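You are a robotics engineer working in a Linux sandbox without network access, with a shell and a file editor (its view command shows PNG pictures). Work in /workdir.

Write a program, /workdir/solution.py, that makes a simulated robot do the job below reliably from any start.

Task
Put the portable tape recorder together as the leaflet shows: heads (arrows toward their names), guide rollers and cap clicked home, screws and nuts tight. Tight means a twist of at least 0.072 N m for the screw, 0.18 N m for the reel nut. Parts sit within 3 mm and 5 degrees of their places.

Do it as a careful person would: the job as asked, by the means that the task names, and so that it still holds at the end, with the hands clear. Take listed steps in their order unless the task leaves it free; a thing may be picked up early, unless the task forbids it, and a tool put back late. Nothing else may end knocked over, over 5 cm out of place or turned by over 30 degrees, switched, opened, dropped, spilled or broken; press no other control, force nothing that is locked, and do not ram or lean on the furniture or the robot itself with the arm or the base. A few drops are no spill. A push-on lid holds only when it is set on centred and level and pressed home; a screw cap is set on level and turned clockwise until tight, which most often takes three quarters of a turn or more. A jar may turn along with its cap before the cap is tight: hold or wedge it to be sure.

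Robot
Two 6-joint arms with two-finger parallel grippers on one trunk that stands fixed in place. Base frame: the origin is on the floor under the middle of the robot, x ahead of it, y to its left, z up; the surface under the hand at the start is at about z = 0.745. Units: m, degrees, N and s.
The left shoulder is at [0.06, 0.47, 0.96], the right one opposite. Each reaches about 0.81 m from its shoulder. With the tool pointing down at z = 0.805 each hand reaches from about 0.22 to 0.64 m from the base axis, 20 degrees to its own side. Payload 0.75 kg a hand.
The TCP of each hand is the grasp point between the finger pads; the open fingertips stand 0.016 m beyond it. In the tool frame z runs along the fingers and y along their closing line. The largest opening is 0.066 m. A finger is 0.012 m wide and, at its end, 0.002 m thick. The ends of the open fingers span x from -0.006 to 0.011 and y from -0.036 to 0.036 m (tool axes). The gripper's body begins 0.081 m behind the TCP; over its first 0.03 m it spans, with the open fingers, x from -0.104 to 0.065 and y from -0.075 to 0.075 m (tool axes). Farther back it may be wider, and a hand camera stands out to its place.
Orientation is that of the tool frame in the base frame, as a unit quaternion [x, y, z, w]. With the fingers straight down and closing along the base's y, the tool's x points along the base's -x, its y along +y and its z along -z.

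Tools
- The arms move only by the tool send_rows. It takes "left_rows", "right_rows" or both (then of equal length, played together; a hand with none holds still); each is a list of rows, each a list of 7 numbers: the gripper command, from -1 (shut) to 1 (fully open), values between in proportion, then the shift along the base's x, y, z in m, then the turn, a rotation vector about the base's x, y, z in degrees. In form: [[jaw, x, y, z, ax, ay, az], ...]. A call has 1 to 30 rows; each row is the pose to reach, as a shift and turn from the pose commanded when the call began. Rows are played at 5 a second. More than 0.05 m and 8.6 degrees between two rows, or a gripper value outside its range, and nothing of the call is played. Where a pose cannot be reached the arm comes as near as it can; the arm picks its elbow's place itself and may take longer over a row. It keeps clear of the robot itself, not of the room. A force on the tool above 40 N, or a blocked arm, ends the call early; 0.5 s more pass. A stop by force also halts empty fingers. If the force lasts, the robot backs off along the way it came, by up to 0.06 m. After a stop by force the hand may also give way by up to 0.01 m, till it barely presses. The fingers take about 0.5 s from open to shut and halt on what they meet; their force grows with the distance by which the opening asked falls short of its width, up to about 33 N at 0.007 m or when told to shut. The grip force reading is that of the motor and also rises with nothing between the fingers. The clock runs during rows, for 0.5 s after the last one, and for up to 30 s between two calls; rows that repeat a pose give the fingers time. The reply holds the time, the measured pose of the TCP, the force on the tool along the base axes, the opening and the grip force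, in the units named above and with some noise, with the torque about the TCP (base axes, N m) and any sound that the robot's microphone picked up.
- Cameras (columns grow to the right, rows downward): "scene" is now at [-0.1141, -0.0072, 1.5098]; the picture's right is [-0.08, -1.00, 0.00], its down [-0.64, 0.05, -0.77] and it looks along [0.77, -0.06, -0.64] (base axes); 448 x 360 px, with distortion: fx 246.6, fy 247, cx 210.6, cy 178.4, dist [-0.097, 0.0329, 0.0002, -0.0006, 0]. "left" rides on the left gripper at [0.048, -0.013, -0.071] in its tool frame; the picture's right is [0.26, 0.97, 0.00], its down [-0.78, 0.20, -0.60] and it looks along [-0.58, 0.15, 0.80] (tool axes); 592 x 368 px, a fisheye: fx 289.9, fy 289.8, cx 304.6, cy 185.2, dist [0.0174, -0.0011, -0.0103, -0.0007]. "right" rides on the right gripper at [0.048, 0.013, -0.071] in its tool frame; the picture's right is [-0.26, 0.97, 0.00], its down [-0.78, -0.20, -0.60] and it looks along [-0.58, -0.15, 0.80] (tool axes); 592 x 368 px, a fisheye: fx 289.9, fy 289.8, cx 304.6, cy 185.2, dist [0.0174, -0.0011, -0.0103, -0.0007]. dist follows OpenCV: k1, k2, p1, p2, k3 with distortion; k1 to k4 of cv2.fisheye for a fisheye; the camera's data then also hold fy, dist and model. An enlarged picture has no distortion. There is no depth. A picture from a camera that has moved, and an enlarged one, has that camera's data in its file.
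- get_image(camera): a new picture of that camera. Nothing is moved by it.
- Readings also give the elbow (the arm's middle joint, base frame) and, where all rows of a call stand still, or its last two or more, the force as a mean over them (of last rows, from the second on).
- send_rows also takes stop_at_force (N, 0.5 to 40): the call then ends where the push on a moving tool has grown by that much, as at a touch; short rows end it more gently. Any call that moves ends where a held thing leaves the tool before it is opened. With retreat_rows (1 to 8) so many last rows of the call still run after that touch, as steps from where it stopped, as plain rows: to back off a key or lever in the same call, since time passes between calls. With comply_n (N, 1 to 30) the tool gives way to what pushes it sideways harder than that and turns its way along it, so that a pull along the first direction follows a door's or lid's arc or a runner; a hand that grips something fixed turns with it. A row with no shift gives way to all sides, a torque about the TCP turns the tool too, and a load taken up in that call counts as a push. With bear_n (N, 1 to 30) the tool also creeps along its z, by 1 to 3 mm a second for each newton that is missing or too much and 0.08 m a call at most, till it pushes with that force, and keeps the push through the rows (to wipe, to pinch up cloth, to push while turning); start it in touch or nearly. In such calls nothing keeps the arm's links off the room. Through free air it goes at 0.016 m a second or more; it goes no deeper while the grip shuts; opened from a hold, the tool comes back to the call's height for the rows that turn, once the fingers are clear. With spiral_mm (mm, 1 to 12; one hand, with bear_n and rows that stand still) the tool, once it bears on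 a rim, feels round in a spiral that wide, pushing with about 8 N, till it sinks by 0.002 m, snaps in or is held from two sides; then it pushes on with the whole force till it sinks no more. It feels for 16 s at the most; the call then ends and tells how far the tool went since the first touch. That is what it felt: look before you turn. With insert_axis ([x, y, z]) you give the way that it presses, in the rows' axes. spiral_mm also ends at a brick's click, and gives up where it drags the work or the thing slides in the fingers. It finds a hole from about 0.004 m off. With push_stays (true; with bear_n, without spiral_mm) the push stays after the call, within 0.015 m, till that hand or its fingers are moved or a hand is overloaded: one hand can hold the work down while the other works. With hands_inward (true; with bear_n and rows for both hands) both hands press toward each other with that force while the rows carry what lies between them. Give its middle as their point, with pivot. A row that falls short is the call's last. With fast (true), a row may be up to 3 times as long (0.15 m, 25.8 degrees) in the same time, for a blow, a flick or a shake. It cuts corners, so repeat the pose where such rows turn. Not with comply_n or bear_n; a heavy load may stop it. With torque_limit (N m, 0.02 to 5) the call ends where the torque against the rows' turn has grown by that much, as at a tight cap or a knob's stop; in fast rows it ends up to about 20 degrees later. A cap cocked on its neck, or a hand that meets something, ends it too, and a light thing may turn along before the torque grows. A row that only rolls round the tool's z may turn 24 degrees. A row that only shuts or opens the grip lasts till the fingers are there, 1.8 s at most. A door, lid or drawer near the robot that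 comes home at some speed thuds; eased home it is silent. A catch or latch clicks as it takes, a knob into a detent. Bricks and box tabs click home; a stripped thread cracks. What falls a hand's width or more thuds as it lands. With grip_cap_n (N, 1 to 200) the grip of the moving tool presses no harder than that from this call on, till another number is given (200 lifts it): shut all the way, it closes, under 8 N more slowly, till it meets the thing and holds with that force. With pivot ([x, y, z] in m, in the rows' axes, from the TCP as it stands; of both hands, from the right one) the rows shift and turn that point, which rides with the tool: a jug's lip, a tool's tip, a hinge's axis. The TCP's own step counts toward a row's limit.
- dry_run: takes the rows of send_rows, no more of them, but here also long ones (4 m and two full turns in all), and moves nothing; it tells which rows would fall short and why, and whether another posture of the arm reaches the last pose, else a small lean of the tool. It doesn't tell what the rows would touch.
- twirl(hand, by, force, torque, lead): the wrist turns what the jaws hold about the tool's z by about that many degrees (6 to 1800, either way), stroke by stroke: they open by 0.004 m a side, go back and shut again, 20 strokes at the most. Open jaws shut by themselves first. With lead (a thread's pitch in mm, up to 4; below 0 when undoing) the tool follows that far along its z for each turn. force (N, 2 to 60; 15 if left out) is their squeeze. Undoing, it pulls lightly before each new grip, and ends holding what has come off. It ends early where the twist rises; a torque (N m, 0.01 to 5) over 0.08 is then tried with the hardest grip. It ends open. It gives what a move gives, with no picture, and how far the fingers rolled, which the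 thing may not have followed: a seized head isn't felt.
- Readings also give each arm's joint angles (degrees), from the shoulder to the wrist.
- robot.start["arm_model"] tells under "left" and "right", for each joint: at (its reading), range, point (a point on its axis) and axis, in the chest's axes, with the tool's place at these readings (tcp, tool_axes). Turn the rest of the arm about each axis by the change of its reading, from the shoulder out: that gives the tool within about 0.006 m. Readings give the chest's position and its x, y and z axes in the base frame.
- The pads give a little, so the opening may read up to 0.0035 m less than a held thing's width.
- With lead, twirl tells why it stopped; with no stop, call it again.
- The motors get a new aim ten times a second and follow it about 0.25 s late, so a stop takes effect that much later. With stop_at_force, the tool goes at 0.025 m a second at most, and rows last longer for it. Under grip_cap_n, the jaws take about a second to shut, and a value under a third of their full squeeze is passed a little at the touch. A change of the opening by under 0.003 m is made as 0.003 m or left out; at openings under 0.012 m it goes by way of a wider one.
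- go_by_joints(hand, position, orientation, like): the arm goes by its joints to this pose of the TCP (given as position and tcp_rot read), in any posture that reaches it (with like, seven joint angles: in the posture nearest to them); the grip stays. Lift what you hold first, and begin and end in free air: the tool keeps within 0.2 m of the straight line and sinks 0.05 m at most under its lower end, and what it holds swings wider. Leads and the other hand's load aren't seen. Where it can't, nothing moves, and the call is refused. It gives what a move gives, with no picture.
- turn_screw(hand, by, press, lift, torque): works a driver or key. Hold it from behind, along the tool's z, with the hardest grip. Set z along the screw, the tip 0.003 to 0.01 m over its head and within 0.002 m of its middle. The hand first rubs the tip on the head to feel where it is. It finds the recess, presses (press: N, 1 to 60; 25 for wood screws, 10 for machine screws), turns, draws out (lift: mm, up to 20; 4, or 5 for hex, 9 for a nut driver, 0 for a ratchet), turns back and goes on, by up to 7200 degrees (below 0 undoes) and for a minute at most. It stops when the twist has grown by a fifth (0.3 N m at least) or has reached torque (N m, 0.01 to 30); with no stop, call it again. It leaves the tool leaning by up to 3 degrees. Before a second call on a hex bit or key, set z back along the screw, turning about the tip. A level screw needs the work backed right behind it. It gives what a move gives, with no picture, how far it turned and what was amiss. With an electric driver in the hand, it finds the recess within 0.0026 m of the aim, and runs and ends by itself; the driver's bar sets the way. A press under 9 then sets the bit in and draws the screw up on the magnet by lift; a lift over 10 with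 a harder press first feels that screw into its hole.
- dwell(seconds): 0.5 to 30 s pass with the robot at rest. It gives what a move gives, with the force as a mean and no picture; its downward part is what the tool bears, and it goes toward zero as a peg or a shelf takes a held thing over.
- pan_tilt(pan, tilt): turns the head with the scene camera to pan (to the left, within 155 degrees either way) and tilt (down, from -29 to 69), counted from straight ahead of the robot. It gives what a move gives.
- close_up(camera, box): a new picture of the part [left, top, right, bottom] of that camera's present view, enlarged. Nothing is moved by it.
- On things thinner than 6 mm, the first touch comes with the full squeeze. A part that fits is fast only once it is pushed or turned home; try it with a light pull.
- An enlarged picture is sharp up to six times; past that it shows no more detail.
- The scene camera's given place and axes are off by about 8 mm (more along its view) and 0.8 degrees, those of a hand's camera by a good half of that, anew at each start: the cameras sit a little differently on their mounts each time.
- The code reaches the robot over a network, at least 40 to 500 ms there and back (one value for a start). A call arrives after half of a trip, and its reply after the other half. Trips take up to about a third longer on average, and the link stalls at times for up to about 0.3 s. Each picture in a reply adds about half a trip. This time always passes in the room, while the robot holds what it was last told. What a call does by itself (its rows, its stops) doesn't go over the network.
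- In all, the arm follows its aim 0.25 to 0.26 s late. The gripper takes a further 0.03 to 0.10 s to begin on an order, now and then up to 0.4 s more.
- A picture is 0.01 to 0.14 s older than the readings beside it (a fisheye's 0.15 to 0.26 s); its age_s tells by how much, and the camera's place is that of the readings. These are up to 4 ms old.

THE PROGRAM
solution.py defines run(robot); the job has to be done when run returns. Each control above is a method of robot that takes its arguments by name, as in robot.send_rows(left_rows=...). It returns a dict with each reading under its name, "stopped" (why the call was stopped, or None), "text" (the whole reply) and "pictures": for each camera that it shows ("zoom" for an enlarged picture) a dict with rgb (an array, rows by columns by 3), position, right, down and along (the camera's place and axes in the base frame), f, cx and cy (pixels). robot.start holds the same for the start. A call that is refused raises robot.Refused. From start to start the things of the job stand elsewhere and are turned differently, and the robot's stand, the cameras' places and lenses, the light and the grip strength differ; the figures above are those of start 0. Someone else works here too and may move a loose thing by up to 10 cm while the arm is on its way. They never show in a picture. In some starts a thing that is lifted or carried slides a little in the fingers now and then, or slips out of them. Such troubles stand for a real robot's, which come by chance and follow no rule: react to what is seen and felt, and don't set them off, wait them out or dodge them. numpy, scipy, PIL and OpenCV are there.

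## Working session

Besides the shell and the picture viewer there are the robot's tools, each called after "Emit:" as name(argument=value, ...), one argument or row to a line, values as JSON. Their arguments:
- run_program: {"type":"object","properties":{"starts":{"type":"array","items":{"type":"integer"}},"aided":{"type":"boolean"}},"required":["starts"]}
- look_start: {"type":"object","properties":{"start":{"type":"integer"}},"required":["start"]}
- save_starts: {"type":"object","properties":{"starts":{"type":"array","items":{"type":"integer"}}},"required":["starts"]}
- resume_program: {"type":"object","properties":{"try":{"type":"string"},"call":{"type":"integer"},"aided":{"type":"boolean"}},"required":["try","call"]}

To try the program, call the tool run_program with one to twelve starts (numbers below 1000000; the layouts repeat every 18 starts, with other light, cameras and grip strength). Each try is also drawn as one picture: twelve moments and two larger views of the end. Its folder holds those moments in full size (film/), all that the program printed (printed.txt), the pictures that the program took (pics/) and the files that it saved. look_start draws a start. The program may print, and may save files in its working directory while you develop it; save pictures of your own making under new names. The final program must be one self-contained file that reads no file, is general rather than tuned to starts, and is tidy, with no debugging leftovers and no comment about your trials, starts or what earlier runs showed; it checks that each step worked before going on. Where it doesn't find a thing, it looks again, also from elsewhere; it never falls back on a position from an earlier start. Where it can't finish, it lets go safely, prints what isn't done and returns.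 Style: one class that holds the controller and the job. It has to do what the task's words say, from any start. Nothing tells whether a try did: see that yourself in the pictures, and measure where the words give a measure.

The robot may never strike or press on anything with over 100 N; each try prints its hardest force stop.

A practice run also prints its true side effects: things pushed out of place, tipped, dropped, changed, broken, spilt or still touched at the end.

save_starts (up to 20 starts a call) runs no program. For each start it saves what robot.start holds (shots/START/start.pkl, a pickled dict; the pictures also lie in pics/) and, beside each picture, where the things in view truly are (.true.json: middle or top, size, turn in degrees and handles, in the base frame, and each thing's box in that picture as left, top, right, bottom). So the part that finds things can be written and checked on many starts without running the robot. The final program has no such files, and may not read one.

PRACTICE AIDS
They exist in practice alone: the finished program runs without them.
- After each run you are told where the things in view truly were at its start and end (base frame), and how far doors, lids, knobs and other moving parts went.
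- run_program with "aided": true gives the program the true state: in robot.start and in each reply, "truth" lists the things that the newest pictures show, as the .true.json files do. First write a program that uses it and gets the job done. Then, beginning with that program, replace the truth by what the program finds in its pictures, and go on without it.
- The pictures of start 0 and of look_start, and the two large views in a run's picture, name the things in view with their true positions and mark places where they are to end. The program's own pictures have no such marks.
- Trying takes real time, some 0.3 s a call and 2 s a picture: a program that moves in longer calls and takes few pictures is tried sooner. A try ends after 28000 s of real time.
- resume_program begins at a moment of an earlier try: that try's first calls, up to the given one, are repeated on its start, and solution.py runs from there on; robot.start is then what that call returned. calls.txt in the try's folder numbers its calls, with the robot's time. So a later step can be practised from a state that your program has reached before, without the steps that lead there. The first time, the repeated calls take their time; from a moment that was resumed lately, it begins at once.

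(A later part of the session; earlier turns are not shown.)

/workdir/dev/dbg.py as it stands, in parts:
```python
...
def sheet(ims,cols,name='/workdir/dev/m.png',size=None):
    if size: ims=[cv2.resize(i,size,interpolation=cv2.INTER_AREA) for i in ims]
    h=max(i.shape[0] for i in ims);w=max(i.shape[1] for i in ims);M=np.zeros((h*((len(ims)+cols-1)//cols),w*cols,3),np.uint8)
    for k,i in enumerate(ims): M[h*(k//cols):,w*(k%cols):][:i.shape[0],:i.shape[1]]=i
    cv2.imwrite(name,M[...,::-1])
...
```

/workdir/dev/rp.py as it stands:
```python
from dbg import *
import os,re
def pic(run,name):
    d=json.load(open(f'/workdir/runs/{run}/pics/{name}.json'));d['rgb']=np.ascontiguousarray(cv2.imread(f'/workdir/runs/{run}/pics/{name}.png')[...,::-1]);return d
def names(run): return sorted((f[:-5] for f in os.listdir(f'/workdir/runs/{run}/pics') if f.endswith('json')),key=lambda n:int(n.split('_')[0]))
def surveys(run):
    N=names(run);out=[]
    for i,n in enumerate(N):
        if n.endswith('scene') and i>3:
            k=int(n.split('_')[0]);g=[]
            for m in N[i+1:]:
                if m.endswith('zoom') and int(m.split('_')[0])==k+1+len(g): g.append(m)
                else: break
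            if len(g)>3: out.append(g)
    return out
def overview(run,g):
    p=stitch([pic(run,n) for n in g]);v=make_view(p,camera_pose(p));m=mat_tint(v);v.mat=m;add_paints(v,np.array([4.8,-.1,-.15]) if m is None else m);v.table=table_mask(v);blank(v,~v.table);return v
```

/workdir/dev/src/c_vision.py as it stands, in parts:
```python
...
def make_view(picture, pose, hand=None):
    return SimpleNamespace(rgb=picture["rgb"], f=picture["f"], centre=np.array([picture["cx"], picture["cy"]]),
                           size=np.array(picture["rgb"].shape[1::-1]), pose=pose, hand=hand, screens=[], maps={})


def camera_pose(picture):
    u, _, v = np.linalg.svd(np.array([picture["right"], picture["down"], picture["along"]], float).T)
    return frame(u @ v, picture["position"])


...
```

```bash
cd /workdir/dev; cat src/c_vision.py
```

```text
# ---------------------------------------------------------------- fitting shapes to edges
# A view is a pinhole picture with the camera's pose, and with screens: shapes in the world that hide things from it.

def make_view(picture, pose, hand=None):
    return SimpleNamespace(rgb=picture["rgb"], f=picture["f"], centre=np.array([picture["cx"], picture["cy"]]),
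                           size=np.array(picture["rgb"].shape[1::-1]), pose=pose, hand=hand, screens=[], maps={})


def camera_pose(picture):
    u, _, v = np.linalg.svd(np.array([picture["right"], picture["down"], picture["along"]], float).T)
    return frame(u @ v, picture["position"])


def project(view, points):
    """Pixels of points in the camera's frame."""
    return points[..., :2] / np.maximum(points[..., 2:], 1e-3) * view.f + view.centre


def pixels(view, points):
    """Pixels of points in the world."""
    return project(view, carry(inv(view.pose), points))


def ground(view, pixel, height):
    """Where the rays through pixels meet a level plane."""
    flat = (np.asarray(pixel, float) - view.centre) / view.f
    ray = np.concatenate([flat, np.ones_like(flat[..., :1])], -1) @ view.pose[:3, :3].T
    return view.pose[:3, 3] + ray * (height - view.pose[2, 3]) / np.minimum(ray[..., 2:], -1e-3)


def hidden(points, eye, shape):
    gone, rays = np.zeros(len(points), bool), points - eye
    length = np.linalg.norm(rays, axis=1)
    for body in lumps(shape):
        middle = body.points.mean(0)
        miss = (middle - eye) @ (middle - eye) - (rays @ (middle - eye) / length) ** 2
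        near = np.flatnonzero(~gone & (miss < ((body.points - middle) ** 2).sum(1).max()))
        if len(near):
            rate = rays[near] @ body.planes[:, :3].T
            share = -(body.planes[:, 3] + 1.5e-4 + body.planes[:, :3] @ eye) / np.where(abs(rate) < 1e-12, 1e-12, rate)
            gone[near] = np.where(rate < 0, share, 0).max(1) < np.where(rate >= 0, share, 1).min(1).clip(max=1)
    return gone


def outline(view, shape, pose, step=5, most=500):
    """Evenly spaced points on a shape's visible edges and their directions, in the shape's frame."""
    edges, local = np.vstack([each.edges for each in shape]), inv(view.pose) @ pose
    eye = inv(local)[:3, 3]
    first, second = (((eye - edges[:, :3]) * edges[:, i:i + 3]).sum(1) > 0 for i in (6, 9))
    edges = edges[np.where(edges[:, 12] > 0, first | second, first != second)]
    run = edges[:, 3:6] - edges[:, :3]
    cuts = np.ceil(np.linalg.norm(run, axis=1) / (4 * MM)).astype(int).clip(1)
    edge = np.repeat(np.arange(len(edges)), cuts)
    run = (run / cuts[:, None])[edge]
    start = edges[edge, :3] + run * (np.arange(len(edge)) - np.repeat(np.cumsum(cuts) - cuts, cuts))[:, None]
    ends = carry(local, start), carry(local, start + run)
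    a, b = (project(view, end) for end in ends)
    shown = (np.minimum(ends[0][:, 2], ends[1][:, 2]) > 0.015) & (abs(a + b - view.size) < view.size + 40).all(1)
    length = np.linalg.norm(b - a, axis=1) * shown
    total = np.cumsum(length)
    if length.sum() < step:
        return np.zeros((0, 3)), np.zeros((0, 3))
    step = max(step, total[-1] / most)
    marks = np.arange(step / 2, total[-1], step)
    at = np.searchsorted(total, marks)
    points = start[at] + run[at] * (1 - (total[at] - marks) / length[at])[:, None]
    seen = (abs(2 * project(view, carry(local, points)) - view.size) < view.size - 8).all(1)
    seen[seen] = ~hidden(points[seen], eye, shape)
    seen[seen] = ~hidden(carry(pose, points[seen]), view.pose[:3, 3], view.screens)
    return points[seen], unit(run[at][seen])


def tones(view):
    if "tones" not in view.maps:
        view.maps["tones"] = cv2.GaussianBlur(np.sqrt(view.rgb.astype(np.float32) + 6) * 12, (0, 0), 0.8)
    return view.maps["tones"]


def across(view, local, points, directions):
    """The pixels of edge points and the edges' normals in the picture."""
    spots = project(view, carry(local, points))
    along = unit(project(view, carry(local, points + 1e-4 * directions)) - spots)
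    return spots, np.c_[-along[:, 1], along[:, 0]]


def slopes(view, local, points, normals):
    """How far (px) each point moves along its normal for a step of the shape."""
    seen = carry(local, points)
    gain = np.c_[normals, -(normals * seen[:, :2]).sum(1) / seen[:, 2]] * (view.f / seen[:, 2:]) @ local[:3, :3]
    return np.c_[gain, np.cross(points, gain)]


def probe(view, spots, normals, reach):
    """The strongest edges along each normal: their offsets (px) and strengths (0 to 1)."""
    steps, along, profiles = np.arange(-reach - 2, reach + 3, dtype=np.float32), normals[:, ::-1] * (1, -1), []
    for aside in (-2, 0, 2):
        grid = ((spots + aside * along)[:, None] + steps[:, None] * normals[:, None]).astype(np.float32)
        profiles.append(cv2.remap(tones(view), grid, None, cv2.INTER_LINEAR, borderMode=cv2.BORDER_REPLICATE))
    mean = sum(profiles) / 3
    rise = np.sqrt(((mean[:, 2:] - mean[:, :-2]) ** 2).mean(2)) / 2
    skew = np.sqrt(((profiles[2] - profiles[0])[:, 2:-2] ** 2).mean(2)) / 4
    before, here, after = rise[:, :-2], rise[:, 1:-1], rise[:, 2:]
    offsets = steps[2:-2] + (0.5 * (before - after) / np.minimum(before - 2 * here + after, -1e-6)).clip(-1, 1)
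    strength = np.maximum(here - 1.5 * skew - 0.4, 0) * ((here > before) & (here >= after))
    best = np.argsort(-strength, 1)[:, :6]
    return np.take_along_axis(offsets, best, 1), np.take_along_axis(strength / (strength + 2), best, 1)


def rivals(spots, normals):
    """For each edge point, the nearest point of a parallel edge on either side: its index, its offset (px) along the
    normal, and whether its own normal runs the same way (1) or not (-1)."""
    along, alike = normals[:, ::-1] * (1, -1), normals @ normals.T
    ahead, aside = (axis @ spots.T - (axis * spots).sum(1)[:, None] for axis in (normals, along))
    abreast = (abs(aside) < 2.1) & (abs(alike) > 0.9) & ~np.eye(len(spots), dtype=bool)
    gaps = np.stack([np.where(abreast & (side * ahead > 0), ahead, side * 1e3) for side in (-1, 1)])
    index = abs(gaps).argmin(2)
    return index, np.take_along_axis(gaps, index[..., None], 2)[..., 0], np.sign(alike[np.arange(len(spots)), index])


def refine(view, shape, pose, prior, trust, reaches):
    """Pulls a shape's edges onto the picture's, each of which counts only for the nearest of them. The score is the share
    that the picture bears out; either edge of a bevel will do for both."""
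    for reach in reaches:
        points, directions = outline(view, shape, pose, 4)
        if len(points) < 8:
            return SimpleNamespace(pose=pose, score=0.0, information=np.zeros((6, 6)), points=0)
        local = inv(view.pose) @ pose
        spots, normals = across(view, local, points, directions)
        offsets, strength = probe(view, spots, normals, reach)
        gain, step, home = slopes(view, local, points, normals), np.zeros(6), apart(pose, prior)
        rows, (rival, gap, sense) = np.arange(len(points)), rivals(spots, normals)

        def claims():
            moves = gain @ step
            miss = offsets - moves[:, None]
            return miss, strength * (abs(miss) <= abs(offsets - (gap + sense * moves[rival])[..., None])).all(0)

        for blur in np.geomspace(reach * 0.6, max(reach * 0.15, 0.8), 7):
            miss, own = claims()
            likely = own * np.exp(-0.5 * (miss / blur) ** 2)
            best = likely.argmax(1)
            weight = likely[rows, best] / (likely[rows, best] + 0.15) / max(blur, 1.5) ** 2 / 2
            information = gain.T @ (gain * weight[:, None])
            step = step + np.linalg.solve(information + trust, gain.T @ (weight * miss[rows, best]) + trust @ (home - step))
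        pose = nudged(pose, step)
    miss, own = claims()
    support = (np.minimum(own / 0.4, 1) * np.exp(-0.5 * (miss / 1.3) ** 2)).max(1)
    bevel = (np.linalg.norm(np.cross(points[rival] - points, directions), axis=2) < 1.5 * MM) & (abs(gap) < 9)
    score = np.maximum(support, (support[rival] * bevel).max(0)).mean()
    return SimpleNamespace(pose=pose, score=score, information=information, points=len(points))


def edge_distances(view):
    """For eight directions, each half-size pixel's distance (px) from the nearest edge of that direction."""
    if "distances" not in view.maps:
        small = cv2.resize(tones(view), None, fx=0.5, fy=0.5, interpolation=cv2.INTER_AREA)
        gx, gy = cv2.Sobel(small, cv2.CV_32F, 1, 0), cv2.Sobel(small, cv2.CV_32F, 0, 1)
        channel = (gx * gx + gy * gy).argmax(2)[..., None]
        gx, gy = (np.take_along_axis(g, channel, 2)[..., 0] for g in (gx, gy))
        edges = cv2.Canny((gx * 4).astype(np.int16), (gy * 4).astype(np.int16), 45, 90, L2gradient=True) > 0
        sector = np.arctan2(gy, gx) * 8 / np.pi
        view.maps["distances"] = 2 * np.stack([
            cv2.distanceTransform(np.uint8(~edges | (abs(wrapped(sector - k, 8)) > 0.9)), cv2.DIST_L2, 3).clip(max=999)
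            for k in range(8)])
    return view.maps["distances"]


def seek(view, shape, pose, covariance, keep):
    """A few likely poses around a guess, by a random search that matches the directions of edges."""
    points, directions = outline(view, shape, pose, 4, 160)
    if len(points) < 8:
        return []
    local, distances, chance = inv(view.pose) @ pose, edge_distances(view), np.random.default_rng(0)
    spots, normals = across(view, local, points, directions)
    sector = np.round(np.arctan2(normals[:, 1], normals[:, 0]) * 8 / np.pi).astype(int) % 8
    root = np.linalg.cholesky(covariance + 1e-14 * np.eye(6))
    gain = np.vstack([slopes(view, local, points, np.tile(axis, (len(points), 1))) @ root for axis in np.eye(2)])
    sway, modes = np.linalg.eigh(gain.T @ gain / len(points))
    root, sway = root @ modes, np.sqrt(np.maximum(sway, 1e-9))

    def misfit(draws, cap):
        steps = draws @ root.T
        axes = local[:3, :3] @ Rotation.from_rotvec(steps[:, 3:]).as_matrix()
        moved = points.astype(np.float32) @ axes.transpose(0, 2, 1).astype(np.float32)
        cell = ((project(view, moved + carry(local, steps[:, None, :3])) + 0.5) / 2).astype(np.int32)
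        inside = cell.clip(0, (distances.shape[2] - 1, distances.shape[1] - 1))
        miss = np.minimum(distances[sector, inside[..., 1], inside[..., 0]] / cap, 1)
        return np.where((cell == inside).all(2), miss, 0.8).mean(1) + 0.004 * (draws ** 2).sum(1)

    cap = np.clip(sway.max() / 2, 3, max(0.3 * np.sqrt(spots.var(0).sum()), 4))
    draws = chance.standard_normal((1000 * keep, 6)) * np.where(sway > 0.7 * cap, 1.3, 0.4)
    for count in (24, 10, keep):
        best = []
        for draw in draws[np.argsort(misfit(draws, cap))[:400]]:
            if len(best) < count and all(np.linalg.norm((draw - other) * sway) > 0.7 * cap for other in best):
                best.append(draw)
        jog = chance.standard_normal((60 * len(best), 6)) * np.minimum(0.3 * cap / sway, 0.7)
        jog[::60] = 0
        draws, cap = np.repeat(best, 60, 0) + jog, max(0.6 * cap, 3)
    return [nudged(pose, root @ draw) for draw in best]


def fit(view, shape, guess, covariance, keep=4):
    """The pose of a shape near a guess whose uncertainty is given in the shape's own frame."""
    trust = np.linalg.inv(covariance + 1e-12 * np.eye(6))
    starts = [guess] + (seek(view, shape, guess, covariance, keep) if keep else [])
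    trials = [refine(view, shape, start, guess, trust, (9, 4)) for start in starts]
    steps = [apart(guess, trial.pose) for trial in trials]
    best = np.argmax([trial.score - 0.004 * step @ trust @ step for trial, step in zip(trials, steps)])
    return refine(view, shape, trials[best].pose, guess, trust, (4, 3))


def fit_either(view, shape, guess, likely, possible, keep=4):
    """Fits a shape within its likely uncertainty, unless it shows poorly there and clearly better within a wider one."""
    found = fit(view, shape, guess, likely, keep)
    other = fit(view, shape, guess, possible, 6) if found.score < 0.62 else found
    return other if other.score > max(found.score + 0.12, 0.5) else found


# ---------------------------------------------------------------- finding things by their colours

def sigmoid(x):
    return 0.5 + 0.5 * np.tanh(x / 2)


def opened(mask, size):
    """A mask without its parts that are narrower than so many pixels."""
    return cv2.morphologyEx(np.uint8(mask), cv2.MORPH_OPEN, np.ones((size, size), np.uint8)) > 0


def tints(view):
    """Each pixel's lightness, redness and blueness, on a log scale."""
    logs = np.log(cv2.GaussianBlur(view.rgb.astype(np.float32), (0, 0), 1) + 6)
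    return np.dstack([logs.mean(2), logs[..., 0] - logs[..., 1], logs[..., 2] - logs[..., 1]])


def mat_tint(view):
    """The tint of the green mat, which all other colours are measured against; None if too little of it shows."""
    tint = tints(view)[::4, ::4].reshape(-1, 3)
    green = (tint[:, 1] < -0.02) & (tint[:, 2] < 0.08) & (tint[:, 1] + tint[:, 2] < -0.15) & (tint[:, 0] > 3.7)
    return np.median(tint[green], 0) if green.mean() > 0.1 else None


def silhouette(view, shape, margin=0):
    """The pixels that a shape in the world covers."""
    mask = np.zeros(view.size[::-1], np.uint8)
    for body in lumps(shape):
        points = carry(inv(view.pose), body.points)
        if points[:, 2].max() > 0.01:
            points[:, 2] = points[:, 2].clip(0.01)
            cv2.fillConvexPoly(mask, cv2.convexHull(np.int32(project(view, points))), 1)
    return cv2.dilate(mask, np.ones((2 * margin + 1,) * 2, np.uint8)) > 0


def deep_shadows(tint, afar):
    """The drift of the mat's tint in shadows that are wide and deep. They join the lit mat without a sharp edge, or,
    seen from afar, are greener than it and larger than any part."""
    small = cv2.resize(tint, None, fx=1 / 4, fy=1 / 4, interpolation=cv2.INTER_AREA)
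    light, red, blue = np.moveaxis(small, 2, 0)
    steps, cast = cv2.morphologyEx(cv2.medianBlur(small, 3), cv2.MORPH_GRADIENT, np.ones((3, 3), np.uint8)), np.hypot(red, blue)
    smooth = opened((steps < (0.45, 0.2, 0.25)).all(2) & (red + blue < 0.1) & (cast < 0.07 + 0.5 * np.maximum(-light, 0)), 3)
    labels = cv2.connectedComponents(np.uint8(smooth), connectivity=4)[1]
    area, lit, greener = (np.bincount(labels.ravel(), mask.ravel())
                          for mask in (smooth, cast < 0.07, (red + blue < -0.12) & (light < -0.7)))
    mat = smooth & ((lit > 0.4 * area) | afar & (greener > np.maximum(0.5 * area, 250)))[labels]
    deep = np.uint8(opened(mat & (cast > 0.12) & (light < -0.5), 5))
    around = cv2.GaussianBlur(np.float32(cv2.dilate(deep, np.ones((21, 21), np.uint8))), (0, 0), 2)[..., None]
    field = cv2.GaussianBlur(np.dstack([small * mat[..., None], mat]).astype(np.float32), (0, 0), 3)
    return cv2.resize(around * field[..., :3] / (field[..., 3:] + 1e-3), tint.shape[1::-1])


def sharp_spots(light):
    """The pixels on and closely between sharp edges, which shadows do not have."""
< truncated lines 276-310 >
...: 0.6 * green * sigmoid((-0.3 - light) / 0.12),
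              "steel": mirror, "silver": mirror + 0.15 * green, "gold": 0.9 * glare}
    for each in (tint, tint - shadow):
        paints.update({name: np.maximum(paint, paints.get(name, 0)) for name, paint in paints_of(each, bare).items()})
    view.paints = {name: np.uint8(200 * paint) for name, paint in paints.items()}
    view.stuff = cv2.GaussianBlur(bare * (1 - 0.8 * rough), (0, 0), 1.2) < 0.45
    view.lit_mat, view.light = (green > 0.5) & (light > -0.6), np.float16(tint[..., 0] - 0.5 * shadow[..., 0])
    view.redness = np.float16(tint[..., 1] + 0.5 * tint[..., 2])


def blank(view, mask):
    """Takes pixels that are accounted for out of the search."""
    view.stuff = cv2.morphologyEx(np.uint8(view.stuff & ~mask), cv2.MORPH_OPEN, cv2.getStructuringElement(cv2.MORPH_ELLIPSE, (5, 5))) > 0
    for name, paint in view.paints.items():
        paint[mask] = 140 if name == "ground" else 70


def stencils(view, shape, pose, corner, zoom, size):
    """The masks of a shape's paints in a patch of the picture, and of the bare ground around it."""
    local, names, labels = inv(view.pose) @ pose, ["ground"], np.zeros((size, size), np.uint8)
    eye = inv(local)[:3, 3]
    bodies = sorted(lumps(shape), key=lambda body: -np.linalg.norm(body.points.mean(0) - eye))
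    patches = [each for each in shape if each.facing is not None and each.facing @ (eye - each.points[0]) > 0]
    on_top = [body for body in bodies if patches and body.points[:, 2].min() >= patches[0].points[0, 2] - 1e-6]
    for each in bodies + patches + on_top:
        if each.paint:
            names += [each.paint] * (each.paint not in names)
            spots = np.int32((project(view, carry(local, each.points)) - corner) * zoom * 16)
            cv2.fillPoly(labels, [cv2.convexHull(spots) if each.facing is None else spots], names.index(each.paint), shift=4)
    masks = {name: labels == i for i, name in enumerate(names)}
    masks["ground"] &= cv2.dilate(labels, cv2.getStructuringElement(cv2.MORPH_ELLIPSE, (7, 7))) > 0
    weights = {name: mask.sum() ** 0.7 for name, mask in masks.items() if mask.any()}
    total = sum(weights.values())
    return {name: np.float32(masks[name] * (weight / total / masks[name].sum())) for name, weight in weights.items()}


def match(view, thing, poses, reach):
    """Slides each of some poses with one middle over the level within reach (m): the best colour score and pose of each."""
    middle = carry(poses[0], thing.middle)
    depth = carry(inv(view.pose), middle)[2]
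    zoom = min(18 * depth / (view.f * thing.radius) * max(1, thing.radius / 0.04) ** 0.5, 1)
    half = int(1.35 * thing.radius * view.f / depth * zoom) + 5
    slide = int(np.ceil(reach * view.f / depth * zoom))
    corner, side = pixels(view, middle) - half / zoom, 2 * (half + slide) + 1
    warp = np.c_[zoom * np.eye(2), slide - zoom * corner]
    spectra, found, size = {}, [], (fft.next_fast_len(side, True),) * 2
    for pose in poses:
        total = np.zeros((size[0], size[1] // 2 + 1), np.complex64)
        for name, stencil in stencils(view, thing.shape, pose, corner, zoom, 2 * half + 1).items():
            if name not in spectra:
                patch = cv2.warpAffine(view.paints[name], warp, (side, side), borderValue=60)
                spectra[name] = fft.rfft2(np.float32(patch) / 200 + 1e-4, size)
            total += spectra[name] * fft.rfft2(stencil, size).conj()
        _, best, _, at = cv2.minMaxLoc(fft.irfft2(total, size)[:2 * slide + 1, :2 * slide + 1].copy())
        there = ground(view, pixels(view, middle) + (np.array(at) - slide) / zoom, middle[2])
        found.append((best, frame(origin=there - middle) @ pose))
    return found


def lacks_arrow(view, part, pose):
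    """Whether the top of a head in this pose would face a hand's camera, free of glare, and yet shows nothing red."""
    if not (view.hand and part.arrow):
        return False
    arrow, eye = carry(pose, part.shape[-1].points), view.pose[:3, 3]
    shown = ~hidden(arrow, eye, view.screens) & (abs(2 * pixels(view, arrow) - view.size) < view.size).all(1)
    if unit(eye - arrow[0]) @ pose[:3, 2] < 0.4 or not shown.all():
        return False
    top = silhouette(view, placed(core(7, 19, 19.5), pose))
    return np.percentile(np.float32(view.redness[top]), 90) < 0.3 and np.median(view.rgb[top, 1]) < 225


def stands_out(view, pose):
    """Whether most of a screw's head differs from what is around it, which an empty hole is too small to do."""
    screw, free = placed(lumps(KINDS["screw"].shape), pose), ~silhouette(view, view.screens[:2], 3)
    head = silhouette(view, screw[1:]) & free
    around = silhouette(view, placed(core(7.5, 15.8, 18.7), pose)) & ~silhouette(view, screw, 3) & free
    return head.any() and around.any() and (abs(tones(view)[head] - np.median(tones(view)[around], 0)).max(1) > 10).mean() > 0.58


def find(view, thing, rests, place, reach, doubt, keep=0, expected=None):
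    """The best account of a thing in one of some rests within reach of a place; doubt is in mm and degrees."""
    found, results = [], []
    for index, rest in enumerate(rests):
        round_view = thing.period < 90 and abs(rest[2, 2]) > 0.9
        yaws = [0] if round_view else np.arange(0, 360 if thing.period < 90 else thing.period, 15 if thing.radius < 0.07 else 6)
        odd = 0.05 * (index >= thing.usual if expected is None else expected[2, :3] @ rest[2, :3] < 0.97) * (thing.period > 90)
        odd += 0.05 * any(rest is perch for perch in thing.perches)
        found += [(score - odd, odd, pose) for score, pose in match(view, thing, frame(origin=place) @ turn("z", yaws) @ rest, reach)]
    found.sort(key=lambda each: -each[0])
    for score, odd, pose in found:
        if results and (score < max(found[0][0] - 0.15, 0.45) or len(results) > 13):
            break
        if all(np.linalg.norm(apart(pose, other.pose)[3:]) > 0.2 for other in results):
            middle = frame(origin=carry(pose, thing.middle))
            result = fit(view, thing.shape, pose, seen_from(inv(pose) @ middle, spread(*doubt)), keep)
            result.colour = match(view, thing, [result.pose], 0)[0][0] - odd - 0.3 * lacks_arrow(view, thing, result.pose)
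            results.append(result)
    points = max(np.mean([result.points for result in results]), 1)
    weights = [0.8 * (result.points / points if thing.radius > 0.05 else 1) for result in results]
    return results[np.argmax([result.colour + weight * (result.score - 0.5) for result, weight in zip(results, weights)])]


def candidates(view, thing, height, count):
    """Places on a level where a thing's main paint shows: so many that stand out, and each lone blob of a fit size."""
    main = max(lumps(thing.shape), key=lambda body: bool(body.paint) * np.ptp(body.points, axis=0).sum()).paint
    paint = np.float32(view.paints["deck" if thing is RECORDER else main] * view.stuff) / 200
    size = thing.scale * MM * view.f / np.linalg.norm(ground(view, view.size / 2, height) - view.pose[:3, 3])
    zoom = min(6 / size, 1)
    inside, around = (cv2.resize(each, None, fx=zoom, fy=zoom, interpolation=cv2.INTER_AREA) for each in (paint, np.float32(view.stuff)))
    contrast = cv2.GaussianBlur(inside, (0, 0), 0.6 * size * zoom) - 0.8 * cv2.GaussianBlur(around, (0, 0), 1.5 * size * zoom)
    _, blobs, stats, middles = cv2.connectedComponentsWithStats(np.uint8(view.stuff))
    areas, painted = stats[:, cv2.CC_STAT_AREA], np.bincount(blobs.ravel(), paint.ravel())
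    spots = list(middles[(areas > 0.5 * size ** 2) & (areas < 9 * size ** 2) & (painted > 0.2 * areas)])
    for _ in range(count):
        _, peak, _, at = cv2.minMaxLoc(contrast)
        cv2.circle(contrast, at, int(1.5 * size * zoom), 0, -1)
        if peak > 0.03 and all(np.linalg.norm(spot - np.array(at) / zoom) > 0.6 * size for spot in spots):
            spots.append((np.array(at) + 0.5) / zoom)
    places = [ground(view, spot, height + thing.rests[0][2, 3] + 5 * MM)[:2] for spot in spots]
    return [np.r_[place, height] for place in places if (abs(place) < WORKPLACE).all()]


def stitch(tiles, f=1200):
    """One picture from enlargements that a resting camera took."""
    corners = np.array([(np.array([(0, 0), tile["rgb"].shape[1::-1]]) - (tile["cx"], tile["cy"])) * f / tile["f"] for tile in tiles])
    low, size = corners[:, 0].min(0), np.ptp(corners, axis=(0, 1)).astype(int)
    total = np.zeros((size[1], size[0], 4), np.float32)
    for tile, corner in zip(tiles, corners[:, 0]):
        weight = np.minimum.outer(*(np.minimum(np.arange(n), np.arange(n)[::-1]) for n in tile["rgb"].shape[:2]))
        weight = weight.clip(0.01, 20)[..., None]
        layer = np.dstack([tile["rgb"] * weight, weight]).astype(np.float32)
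        total += cv2.warpAffine(layer, np.c_[np.eye(2) * f / tile["f"], corner - low], tuple(size))
    return dict(tiles[0], rgb=np.uint8(total[..., :3] / total[..., 3:].clip(1e-6)), f=f, cx=-low[0], cy=-low[1])


def table_mask(view):
    """The pixels of the table top, with what lies on it. Things may cut off small patches of its mat from the rest."""
    bare = np.uint8(opened(view.lit_mat, 9))
    _, labels, stats, middles = cv2.connectedComponentsWithStats(bare)
    shares = stats[1:, cv2.CC_STAT_AREA] / stats[1:, cv2.CC_STAT_AREA].max()
    corner = ground(view, cv2.findNonZero(np.uint8(np.isin(labels, 1 + np.flatnonzero(shares > 0.1))))[::20, 0], TABLE).min(0)
    within = (ground(view, middles[1:], TABLE) > corner)[:, :2].all(1)
    large = cv2.findNonZero(np.uint8(np.isin(labels, 1 + np.flatnonzero(within & (shares > 0.004)))))[:, 0]
    spots = np.int32(np.vstack([large, pixels(view, corner + (6 * MM, 0, 0))]))
    hull = cv2.fillConvexPoly(np.zeros_like(bare), cv2.convexHull(spots), 1)
    return cv2.erode(hull, np.ones((7, 7), np.uint8)) > 0


def overhead(view, mask):
    """A mask of pixels on the table's level as a mask of the cells of a relief."""
    square = np.float32([(200, 500), (600, 500), (600, 1000), (200, 1000)])
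    spots = pixels(view, np.c_[square * MM + MAP_CORNER, np.full(4, TABLE)])
    return cv2.warpPerspective(np.uint8(mask), cv2.getPerspectiveTransform(np.float32(spots), square[:, ::-1].copy()), MAP_SIZE[::-1]) > 0


def floor_of(view, table):
    """The relief of what is left in a view when all known things are blanked, and the mask of its bare cells."""
    floor = np.full(MAP_SIZE, TABLE, np.float32)
    for mask, least, height in ((view.light > -0.25, 7, 0.02), (view.paints["bright"] > 100, 35, 0.2)):
        floor[opened(overhead(view, view.stuff & mask), least)] = TABLE + height
    mat = overhead(view, table)
    beside = cv2.distanceTransform(np.uint8(~mat), cv2.DIST_L2, 3) * (np.arange(MAP_SIZE[1]) < mat.any(0).argmax() + 20)
    for distance, height in SIDE_TABLE:
        floor[beside > distance] = height
    trunk = floor[:int((TRUNK_FRONT - MAP_CORNER[0]) / MM)]
    np.maximum(trunk, TRUNK_TOP, out=trunk)
    return floor, mat & (floor < TABLE + MM)


def closed_side(view, pose):
    """How strongly a view tells that the cover lies as its pose says (above 0) or the other way round (below 0).
    Its closed side darkens downward and has a sharp foot; its open side is darker, and darkest at the top."""
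    eye = carry(inv(pose), view.pose[:3, 3])
    side = np.c_[np.linspace(-62, 62, 60), np.full(60, 16.5 * np.sign(eye[1]))]
    points = carry(pose, np.vstack([level(side, z) for z in (25, 8, 6, 2, -2, -6)]))
    spots = pixels(view, points)
    shown = (~hidden(points, view.pose[:3, 3], view.screens) & (abs(2 * spots - view.size) < view.size).all(1)).reshape(6, -1).all(0)
    if shown.sum() < 12 or abs(eye[1]) - 16.5 * MM < 0.15 * eye[2]:
        return 0
    upper, lower, *foot = cv2.remap(np.float32(view.light), np.float32(spots).reshape(6, -1, 2), None, cv2.INTER_LINEAR)[:, shown]
    sharpness = np.median((-2, 1, -1) @ np.diff(foot, axis=0))
    return np.sign(eye[1]) * (0.5 * sharpness + 1.5 * np.median(upper - lower) + 0.2 * np.median(upper) + 0.05)


def wrong_shade(view, name, pose):
    """How surely (0 to 1) a head is too light to be the black one, or too dark to be the silver one."""
    sense = {"erase head": 1, "record head": -1}.get(name)
    body = silhouette(view, placed(THINGS[name].shape[:1], pose))
    return sigmoid(sense * (np.percentile(np.float32(view.light[body]), 25) + 0.68) / 0.12) if sense and body.any() else 0


def find_recorder(view):
    places = candidates(view, RECORDER, TABLE, 3)
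    found = [find(view, RECORDER, RECORDER.rests, place, 0.12, (8, 2), 4) for place in places]
    return max(found, key=lambda result: result.colour + result.score, default=None)


def find_things(view, wanted, height, refuted=()):
    """The likeliest poses for a list of kinds' names. Large things and clear cases are settled first, and blanked."""
    things, missing, taken, tried = THINGS, list(wanted), [], {}
    large = sorted((name for name in things if things[name].radius > 0.025), key=lambda name: -things[name].radius)
    small = sorted(set(things) - set(large), key=lambda name: (things[name].period, name))
    rounds = [([name], 1.25) for name in large] + [(large, 0.95)] + [([name], 1.27) for name in small] + [(small, 1.1), (small, 0.85)]
    for names, least in rounds:
        options, thorough = [], least < 1
        _, blobs, stats, _ = cv2.connectedComponentsWithStats(np.uint8(view.stuff))
        for name in (name for name in names if name in missing):
            thing = things[name]
            for place in candidates(view, thing, height, missing.count(name) + 3 * thorough):
                key = (name, thorough, *(place / 0.003).round())
                if key not in tried:
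                    rests = thing.rests + thing.perches if thorough else thing.rests[:thing.usual]
                    tried[key] = find(view, thing, rests, place, 0.8 * thing.radius, ((2, 2, 1), (0.4, 0.4, 6)))
                result = tried[key]
                mask = silhouette(view, placed(lumps(thing.shape), result.pose), 3)
                labels, counts = np.unique(blobs[mask & view.stuff], return_counts=True)
                share = counts.sum() / max(stats[labels, cv2.CC_STAT_AREA].sum(), 1)
                doubted = sum(other == name and np.linalg.norm(spot - result.pose[:3, 3]) < thing.radius for other, spot in refuted)
                result.merit = result.colour + 0.4 * result.score + 0.3 * share - 0.15 * doubted
                result.merit -= 0.3 * wrong_shade(view, name, result.pose)
                options += [(name, result, mask)] * int(result.merit > least)
        for name, result, mask in sorted(options, key=lambda option: -option[1].merit):
            if name in missing and view.stuff[mask].mean() > 0.3:
                missing.remove(name)
                taken.append((name, result))
                view.stuff &= ~silhouette(view, placed(lumps(things[name].shape), result.pose), 11 if name in large else 5)
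                blank(view, mask)
    return taken
```

View /workdir/dev/m.png

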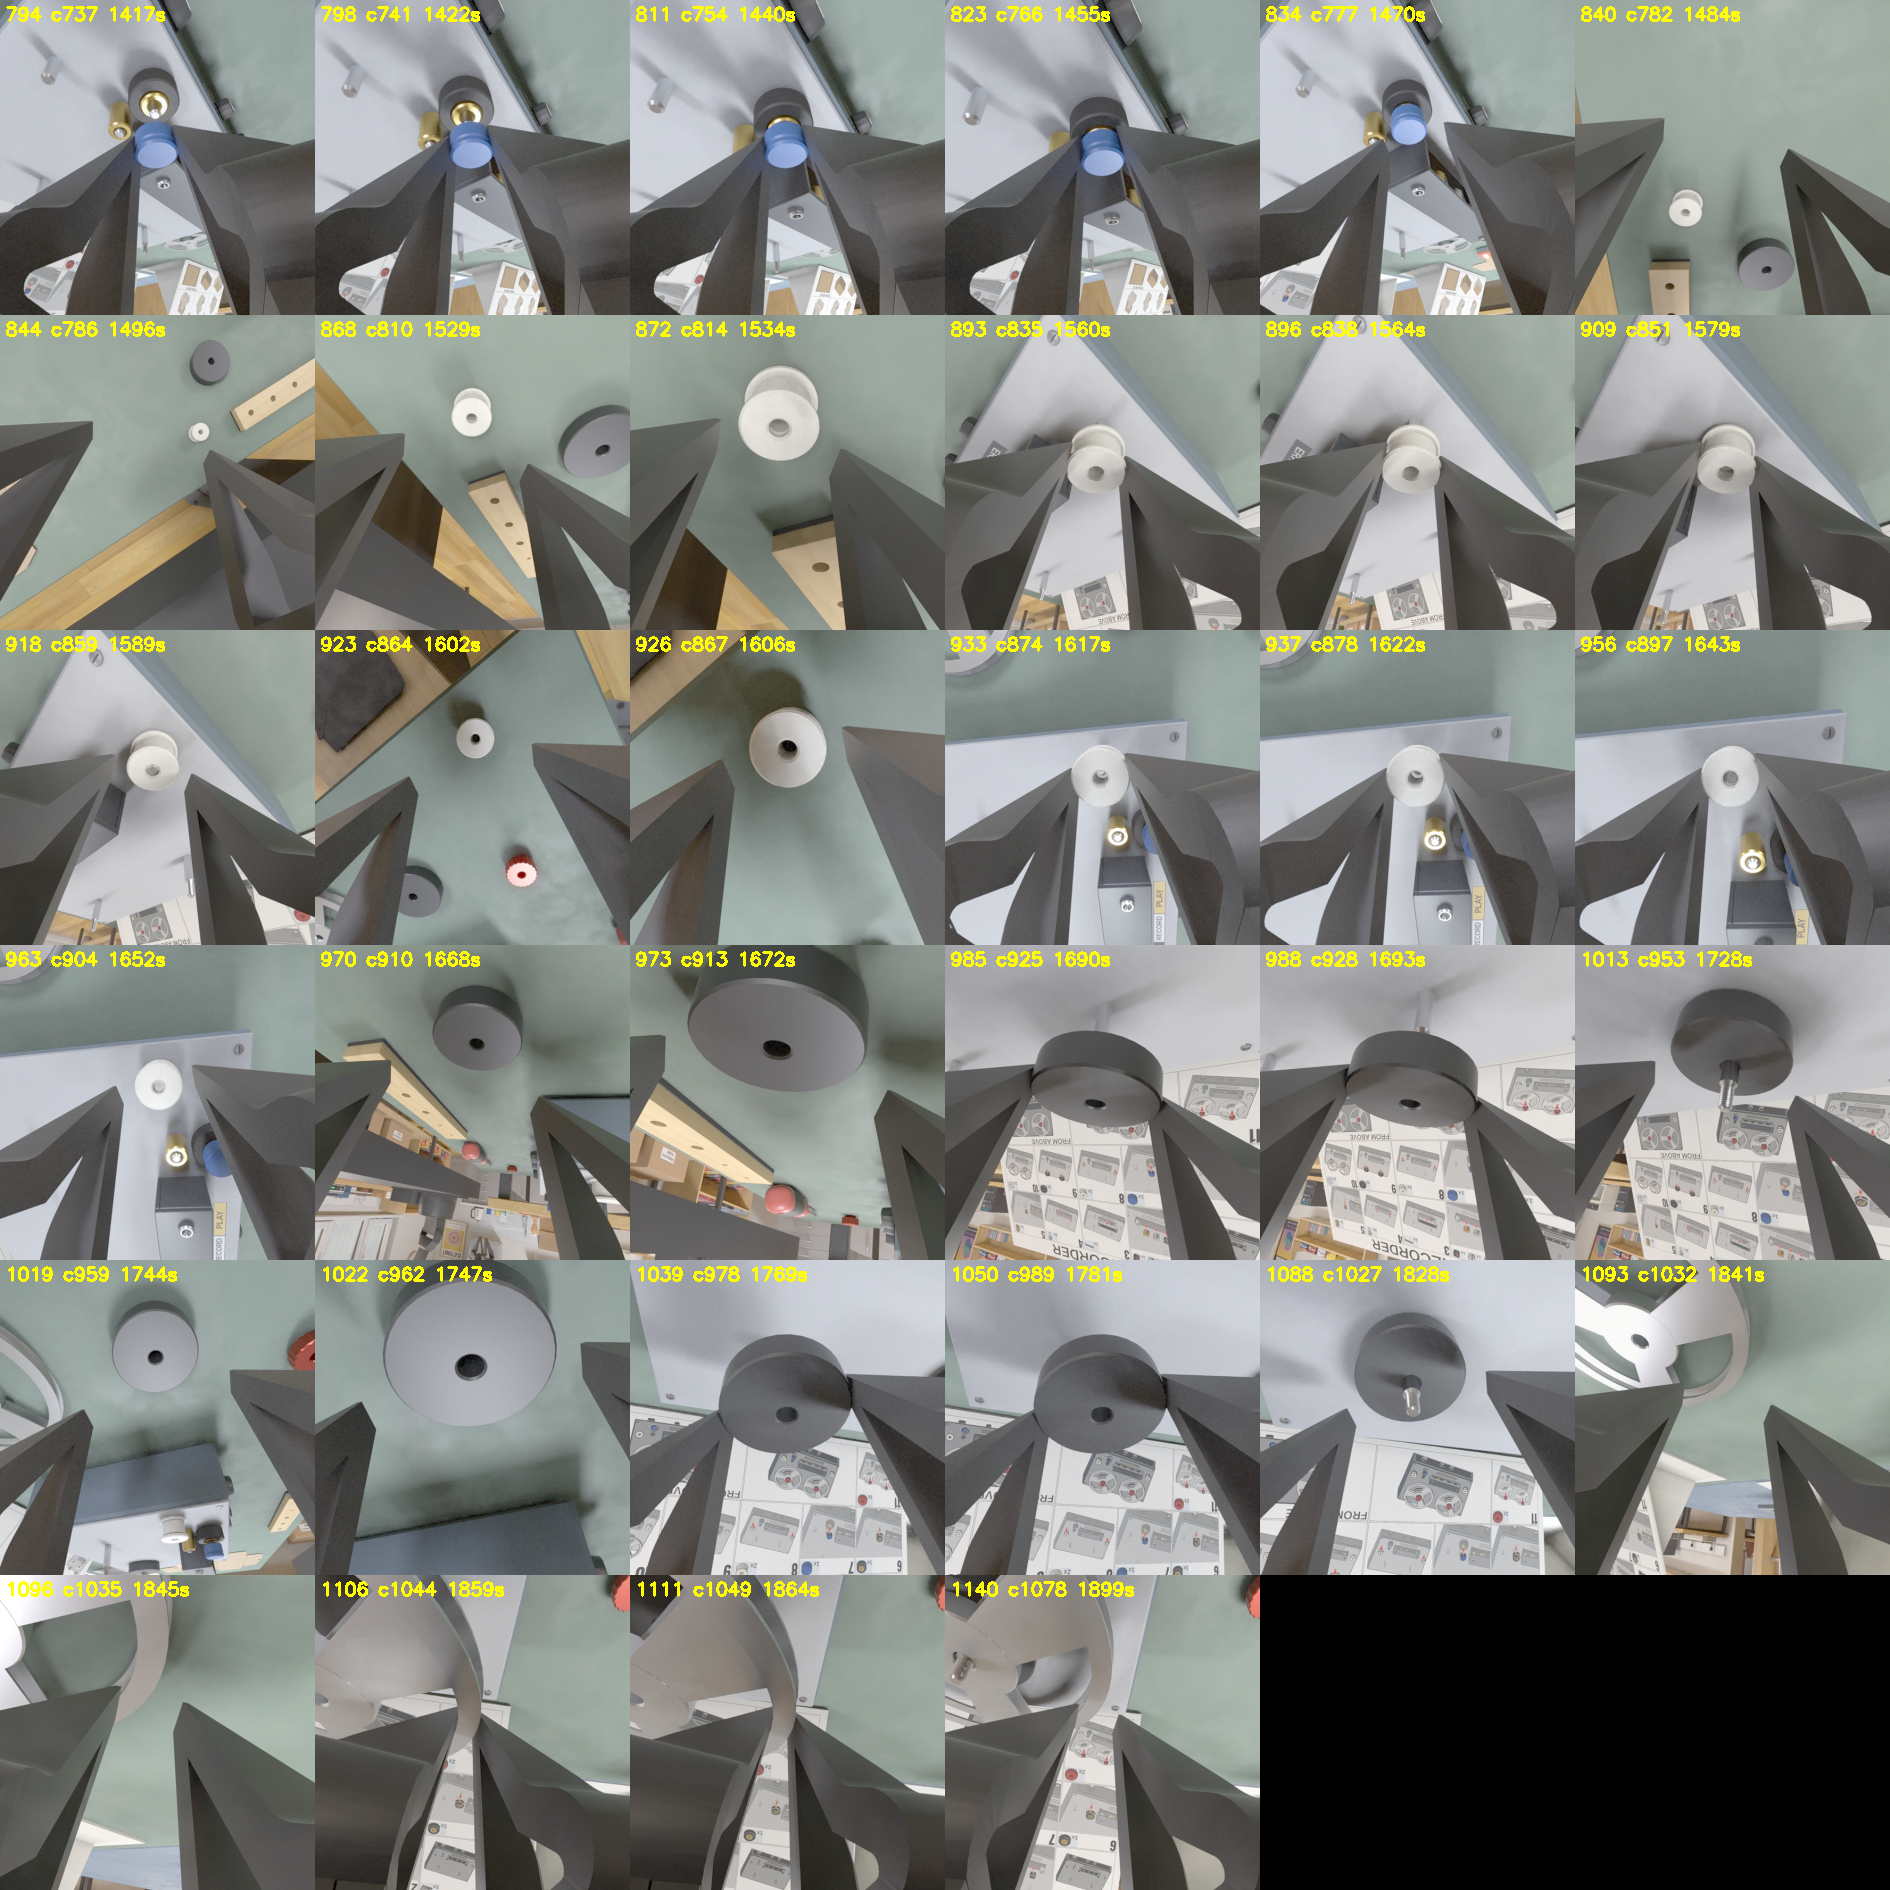

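```bash
cd /workdir/dev; sed -n 274,313p src/c_vision.py; cat t298.py t298b.py t298c.py; cat dbg.py
```

```text
def sharp_spots(light):
    """The pixels on and closely between sharp edges, which shadows do not have."""
    bend = abs(cv2.GaussianBlur(light, (0, 0), 0.6) - cv2.GaussianBlur(light, (0, 0), 2))
    return cv2.morphologyEx(np.uint8(bend > 0.022), cv2.MORPH_CLOSE, cv2.getStructuringElement(cv2.MORPH_ELLIPSE, (13, 13))) > 0


def paints_of(tint, bare):
    """How well (0 to 1) each pixel's tint agrees with each paint."""
    light, red, blue = np.moveaxis(tint, 2, 0)
    grey = np.exp(-(np.hypot(red - 0.15, blue - 0.17) / 0.22) ** 4) * (1 - bare)
    dim, bright = sigmoid((-0.3 - light) / 0.12), sigmoid((light - 0.3) / 0.1)
    yellow = sigmoid((red - blue - 0.3) / 0.06) * sigmoid((-blue - 0.4 * red + 0.05) / 0.06)
    return {
        "white": grey * (0.5 - 0.3 * dim + 0.5 * bright), "deck": grey * (1 - dim), "bright": grey * bright,
        "dark": grey * (0.45 + 0.55 * dim) * (1 - 0.7 * bright), "steel": grey, "silver": grey * (1 - 0.5 * dim),
        "gold": np.maximum(yellow, 0.5 * grey * bright), "red": sigmoid((red - 0.45) / 0.07) * (1 - yellow),
        "blue": sigmoid((blue - red - 0.45) / 0.08), "slate": np.exp(-(np.hypot(red - 0.09, blue - 0.19) / 0.11) ** 4)}


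def add_paints(view, mat, ledge=None, slender=False):
    """Gives the view a map (0 to 200) for each paint, and a mask of what is not bare ground. The ground is the mat and,
    where a mask of it is given, a ledge; slender things show on that by their edges. A thing may stand out of a shadow."""
    tint = tints(view) - mat.astype(np.float32)
    near = np.float32((np.hypot(tint[..., 1], tint[..., 2]) < 0.07) & (abs(tint[..., 0]) < 0.6))[..., None]
    small = cv2.GaussianBlur(cv2.resize(np.dstack([tint * near, near]), None, fx=1 / 8, fy=1 / 8, interpolation=cv2.INTER_AREA), (0, 0), 6)
    tint -= cv2.resize(small[..., :3] / (small[..., 3:] + 0.03), tuple(view.size))
    shadow = deep_shadows(tint, view.hand is None)
    shade = shadow * (tint[..., :1] / np.minimum(shadow[..., :1], -0.05)).clip(0, 2)
    light, red, blue = np.moveaxis(tint - shade, 2, 0)
    green = np.exp(-(np.hypot(red, blue) / (0.08 + 0.03 * abs(shade[..., 0]))) ** 2)
    bare = np.minimum(green, sigmoid((0.35 - light) / 0.08) * sigmoid((light + 1.1) / 0.1))
    if ledge is not None and ledge.any():
        away = (tint[ledge] - np.median(tint[ledge], 0)) / (0.2, 0.06, 0.06)
        bare[ledge] = green[ledge] = ~sharp_spots(tint[..., 0])[ledge] if slender else np.exp(-(away ** 2).sum(1))
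    rough = sigmoid((cv2.GaussianBlur(abs(light - cv2.GaussianBlur(light, (0, 0), 2)), (0, 0), 1.5) - 0.05) / 0.01)
    mirror, glare = np.maximum(0.15 + 0.5 * (1 - bare), 0.7 * rough), sigmoid((view.rgb[..., 1].astype(np.float32) - 225) / 8)
    paints = {"ground": green, "gap": np.maximum(green, 0.5), "dark": 0.6 * green * sigmoid((-0.3 - light) / 0.12),
              "steel": mirror, "silver": mirror + 0.15 * green, "gold": 0.9 * glare}
    for each in (tint, tint - shadow):
        paints.update({name: np.maximum(paint, paints.get(name, 0)) for name, paint in paints_of(each, bare).items()})
from rp import *
run='038_start298';print(names(run)[:90]);S=surveys(run);print([s[0] for s in S]);ims=[]
for g in S[:2]:
    v=overview(run,g);print(v.mat);r=find_recorder(v);blank(v,silhouette(v,placed(RECORDER.shape,r.pose),3));st=v.stuff.copy();dk=v.paints['dark'].copy()
    f=find_things(v,[s.name for s in SEATS]+list(CLUTTER),TABLE);im=(np.sqrt(v.rgb/255)*255).astype(np.uint8)
    for n,x in f: draw(v,THINGS[n].shape,x.pose,im);print(n,round(x.merit,2),x.pose[:2,3]*1e3,end='; ')
    print();ims=[im[200:,400:1500],np.dstack([dk,st*120,st*0]).astype(np.uint8)[200:,400:1500]]
sheet(ims,1)
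from rp import *
run='038_start298';ims=[]
for n in ('259','262'):
    p=pic(run,n+'_zoom');v=make_view(p,camera_pose(p),'left');m=mat_tint(v);print(m,v.pose[:3,3]);add_paints(v,np.array([4.8,-.1,-.15]) if m is None else m)
    ims+=[(np.sqrt(v.rgb/255)*255).astype(np.uint8),np.dstack([v.paints['dark'],v.stuff*120,v.paints['ground']]).astype(np.uint8)]
    for nm,x in find_things(v,['erase head'],TABLE): print(n,x.merit,x.colour,x.score,x.pose[:3,3])
sheet(ims,2,'/workdir/dev/m2.png')
from rp import *
run='038_start298';S=surveys(run)
v=overview(run,S[1]);r=find_recorder(v);blank(v,silhouette(v,placed(RECORDER.shape,r.pose),3))
_,blobs,stats,_=cv2.connectedComponentsWithStats(np.uint8(v.stuff))
for name,at in (('erase head',(.353,.04)),('record head',(.353,.04)),('playback head',(.352,.368)),('record head',(.452,.288)),('erase head',(.452,.288)),('playback head',(.678,-.23)),('capstan sleeve',(.678,-.23))):
    t=KINDS[name];print(name,[(c[:2]*1e3).round() for c in candidates(v,t,TABLE,4)])
    f=find(v,t,t.rests,np.r_[at,TABLE],.8*t.radius,((2,2,1),(.4,.4,6)));mask=silhouette(v,placed(lumps(t.shape),f.pose),3);labels,counts=np.unique(blobs[mask&v.stuff],return_counts=True)
    body=silhouette(v,placed(t.shape[:1],f.pose))
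    print('   ',f.colour,f.score,counts.sum()/max(stats[labels,4].sum(),1),wrong_shade(v,name,f.pose),np.percentile(np.float32(v.light[body]),[10,25,50]))
import sys,pickle,time,glob,json; sys.path.insert(0,'/workdir/dev')
from main import *
import main
np.set_printoptions(precision=2,suppress=True,linewidth=200)
def sheet(ims,cols,name='/workdir/dev/m.png',size=None):
    if size: ims=[cv2.resize(i,size,interpolation=cv2.INTER_AREA) for i in ims]
    h=max(i.shape[0] for i in ims);w=max(i.shape[1] for i in ims);M=np.zeros((h*((len(ims)+cols-1)//cols),w*cols,3),np.uint8)
    for k,i in enumerate(ims): M[h*(k//cols):,w*(k%cols):][:i.shape[0],:i.shape[1]]=i
    cv2.imwrite(name,M[...,::-1])
def draw(view,shape,pose,im=None,col=(255,0,0),r=12):
    im=(np.sqrt(view.rgb/255)*255).astype(np.uint8) if im is None else im
    p,_=outline(view,shape,pose,4,2000)
    for u in pixels(view,carry(pose,p)): cv2.circle(im,tuple(np.round(u*16).astype(int).tolist()),r,col,-1,cv2.LINE_AA,4)
    return im
def truth_of(s):
    th={}
    for f in glob.glob(f'/workdir/shots/{s%18}/pics/*.true.json'):
        d=json.load(open(f));d=d if isinstance(d,list) else d.get('things',d)
        for t in d: th[(t['name'],tuple(t['centre']))]=t
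    return list(th.values())
def view_of(path):
    d=pickle.load(open('/workdir/runs/'+path+'.pkl','rb'))
    if 'jpg' in d: d['rgb']=np.ascontiguousarray(cv2.imdecode(d['jpg'],1)[...,::-1])
    v=make_view(d,d['pose'],'right' if 'tool' in d else None);v.screens=placed(fingers_shape(d['gap'],75,1),d['tool']) if 'tool' in d else [];v.d=d;return v
def mmdeg(s): return (np.array(s)*[1e3,1e3,1e3,57.3,57.3,57.3]).round(1)
```

```bash
cd /workdir/dev; sed -n 752,782p ../runs/038_start295/calls.txt; cat > t295.py <<'EOF'
from rp import *
def rec_in(run,n,guess):
    p=pic(run,n);v=make_view(p,camera_pose(p),'right')
    return v
run='038_start295';ims=[]
for n in ['811_zoom','823_zoom','834_zoom','963_zoom','1019_zoom']:
    p=pic(run,n);im=(np.sqrt(p['rgb']/255)*255).astype(np.uint8);print(im.shape)
    ims.append(cv2.resize(im[60:360,130:430] if n<'9' and n>'8' else im,(620,620),interpolation=cv2.INTER_CUBIC))
sheet(ims,3)
EOF
python3 t295.py; ls ../runs/037_start279 | head; grep -h -i "snap" ../runs/03[57]_start*/printed.txt | head -40
```

```text
752 1438.2 s send_rows
753 1439.3 s send_rows
754 1439.7 s close_up
755 1441.5 s send_rows
756 1442.5 s send_rows
757 1443.6 s send_rows
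758 1444.7 s send_rows
759 1446.2 s send_rows
760 1447.8 s send_rows
761 1449.4 s send_rows
762 1450.9 s send_rows
763 1452.4 s send_rows
764 1453.8 s send_rows
765 1454.8 s send_rows
766 1455.3 s close_up
767 1457.1 s send_rows
768 1458.6 s send_rows
769 1460.1 s send_rows
770 1461.6 s send_rows
771 1463.1 s send_rows
772 1464.3 s send_rows
773 1465.4 s send_rows
774 1467.1 s send_rows
775 1468.7 s send_rows
776 1469.8 s send_rows
777 1470.2 s close_up
778 1472.5 s send_rows
779 1475.3 s go_by_joints
780 1482.2 s send_rows
781 1483.2 s send_rows
782 1483.6 s close_up
(592, 592, 3)
(592, 592, 3)
(592, 592, 3)
(592, 592, 3)
(592, 592, 3)
calls.pkl
calls.txt
film
film.png
log.txt
pics
printed.txt
solution.py
state0037.pkl
state0133.pkl
```

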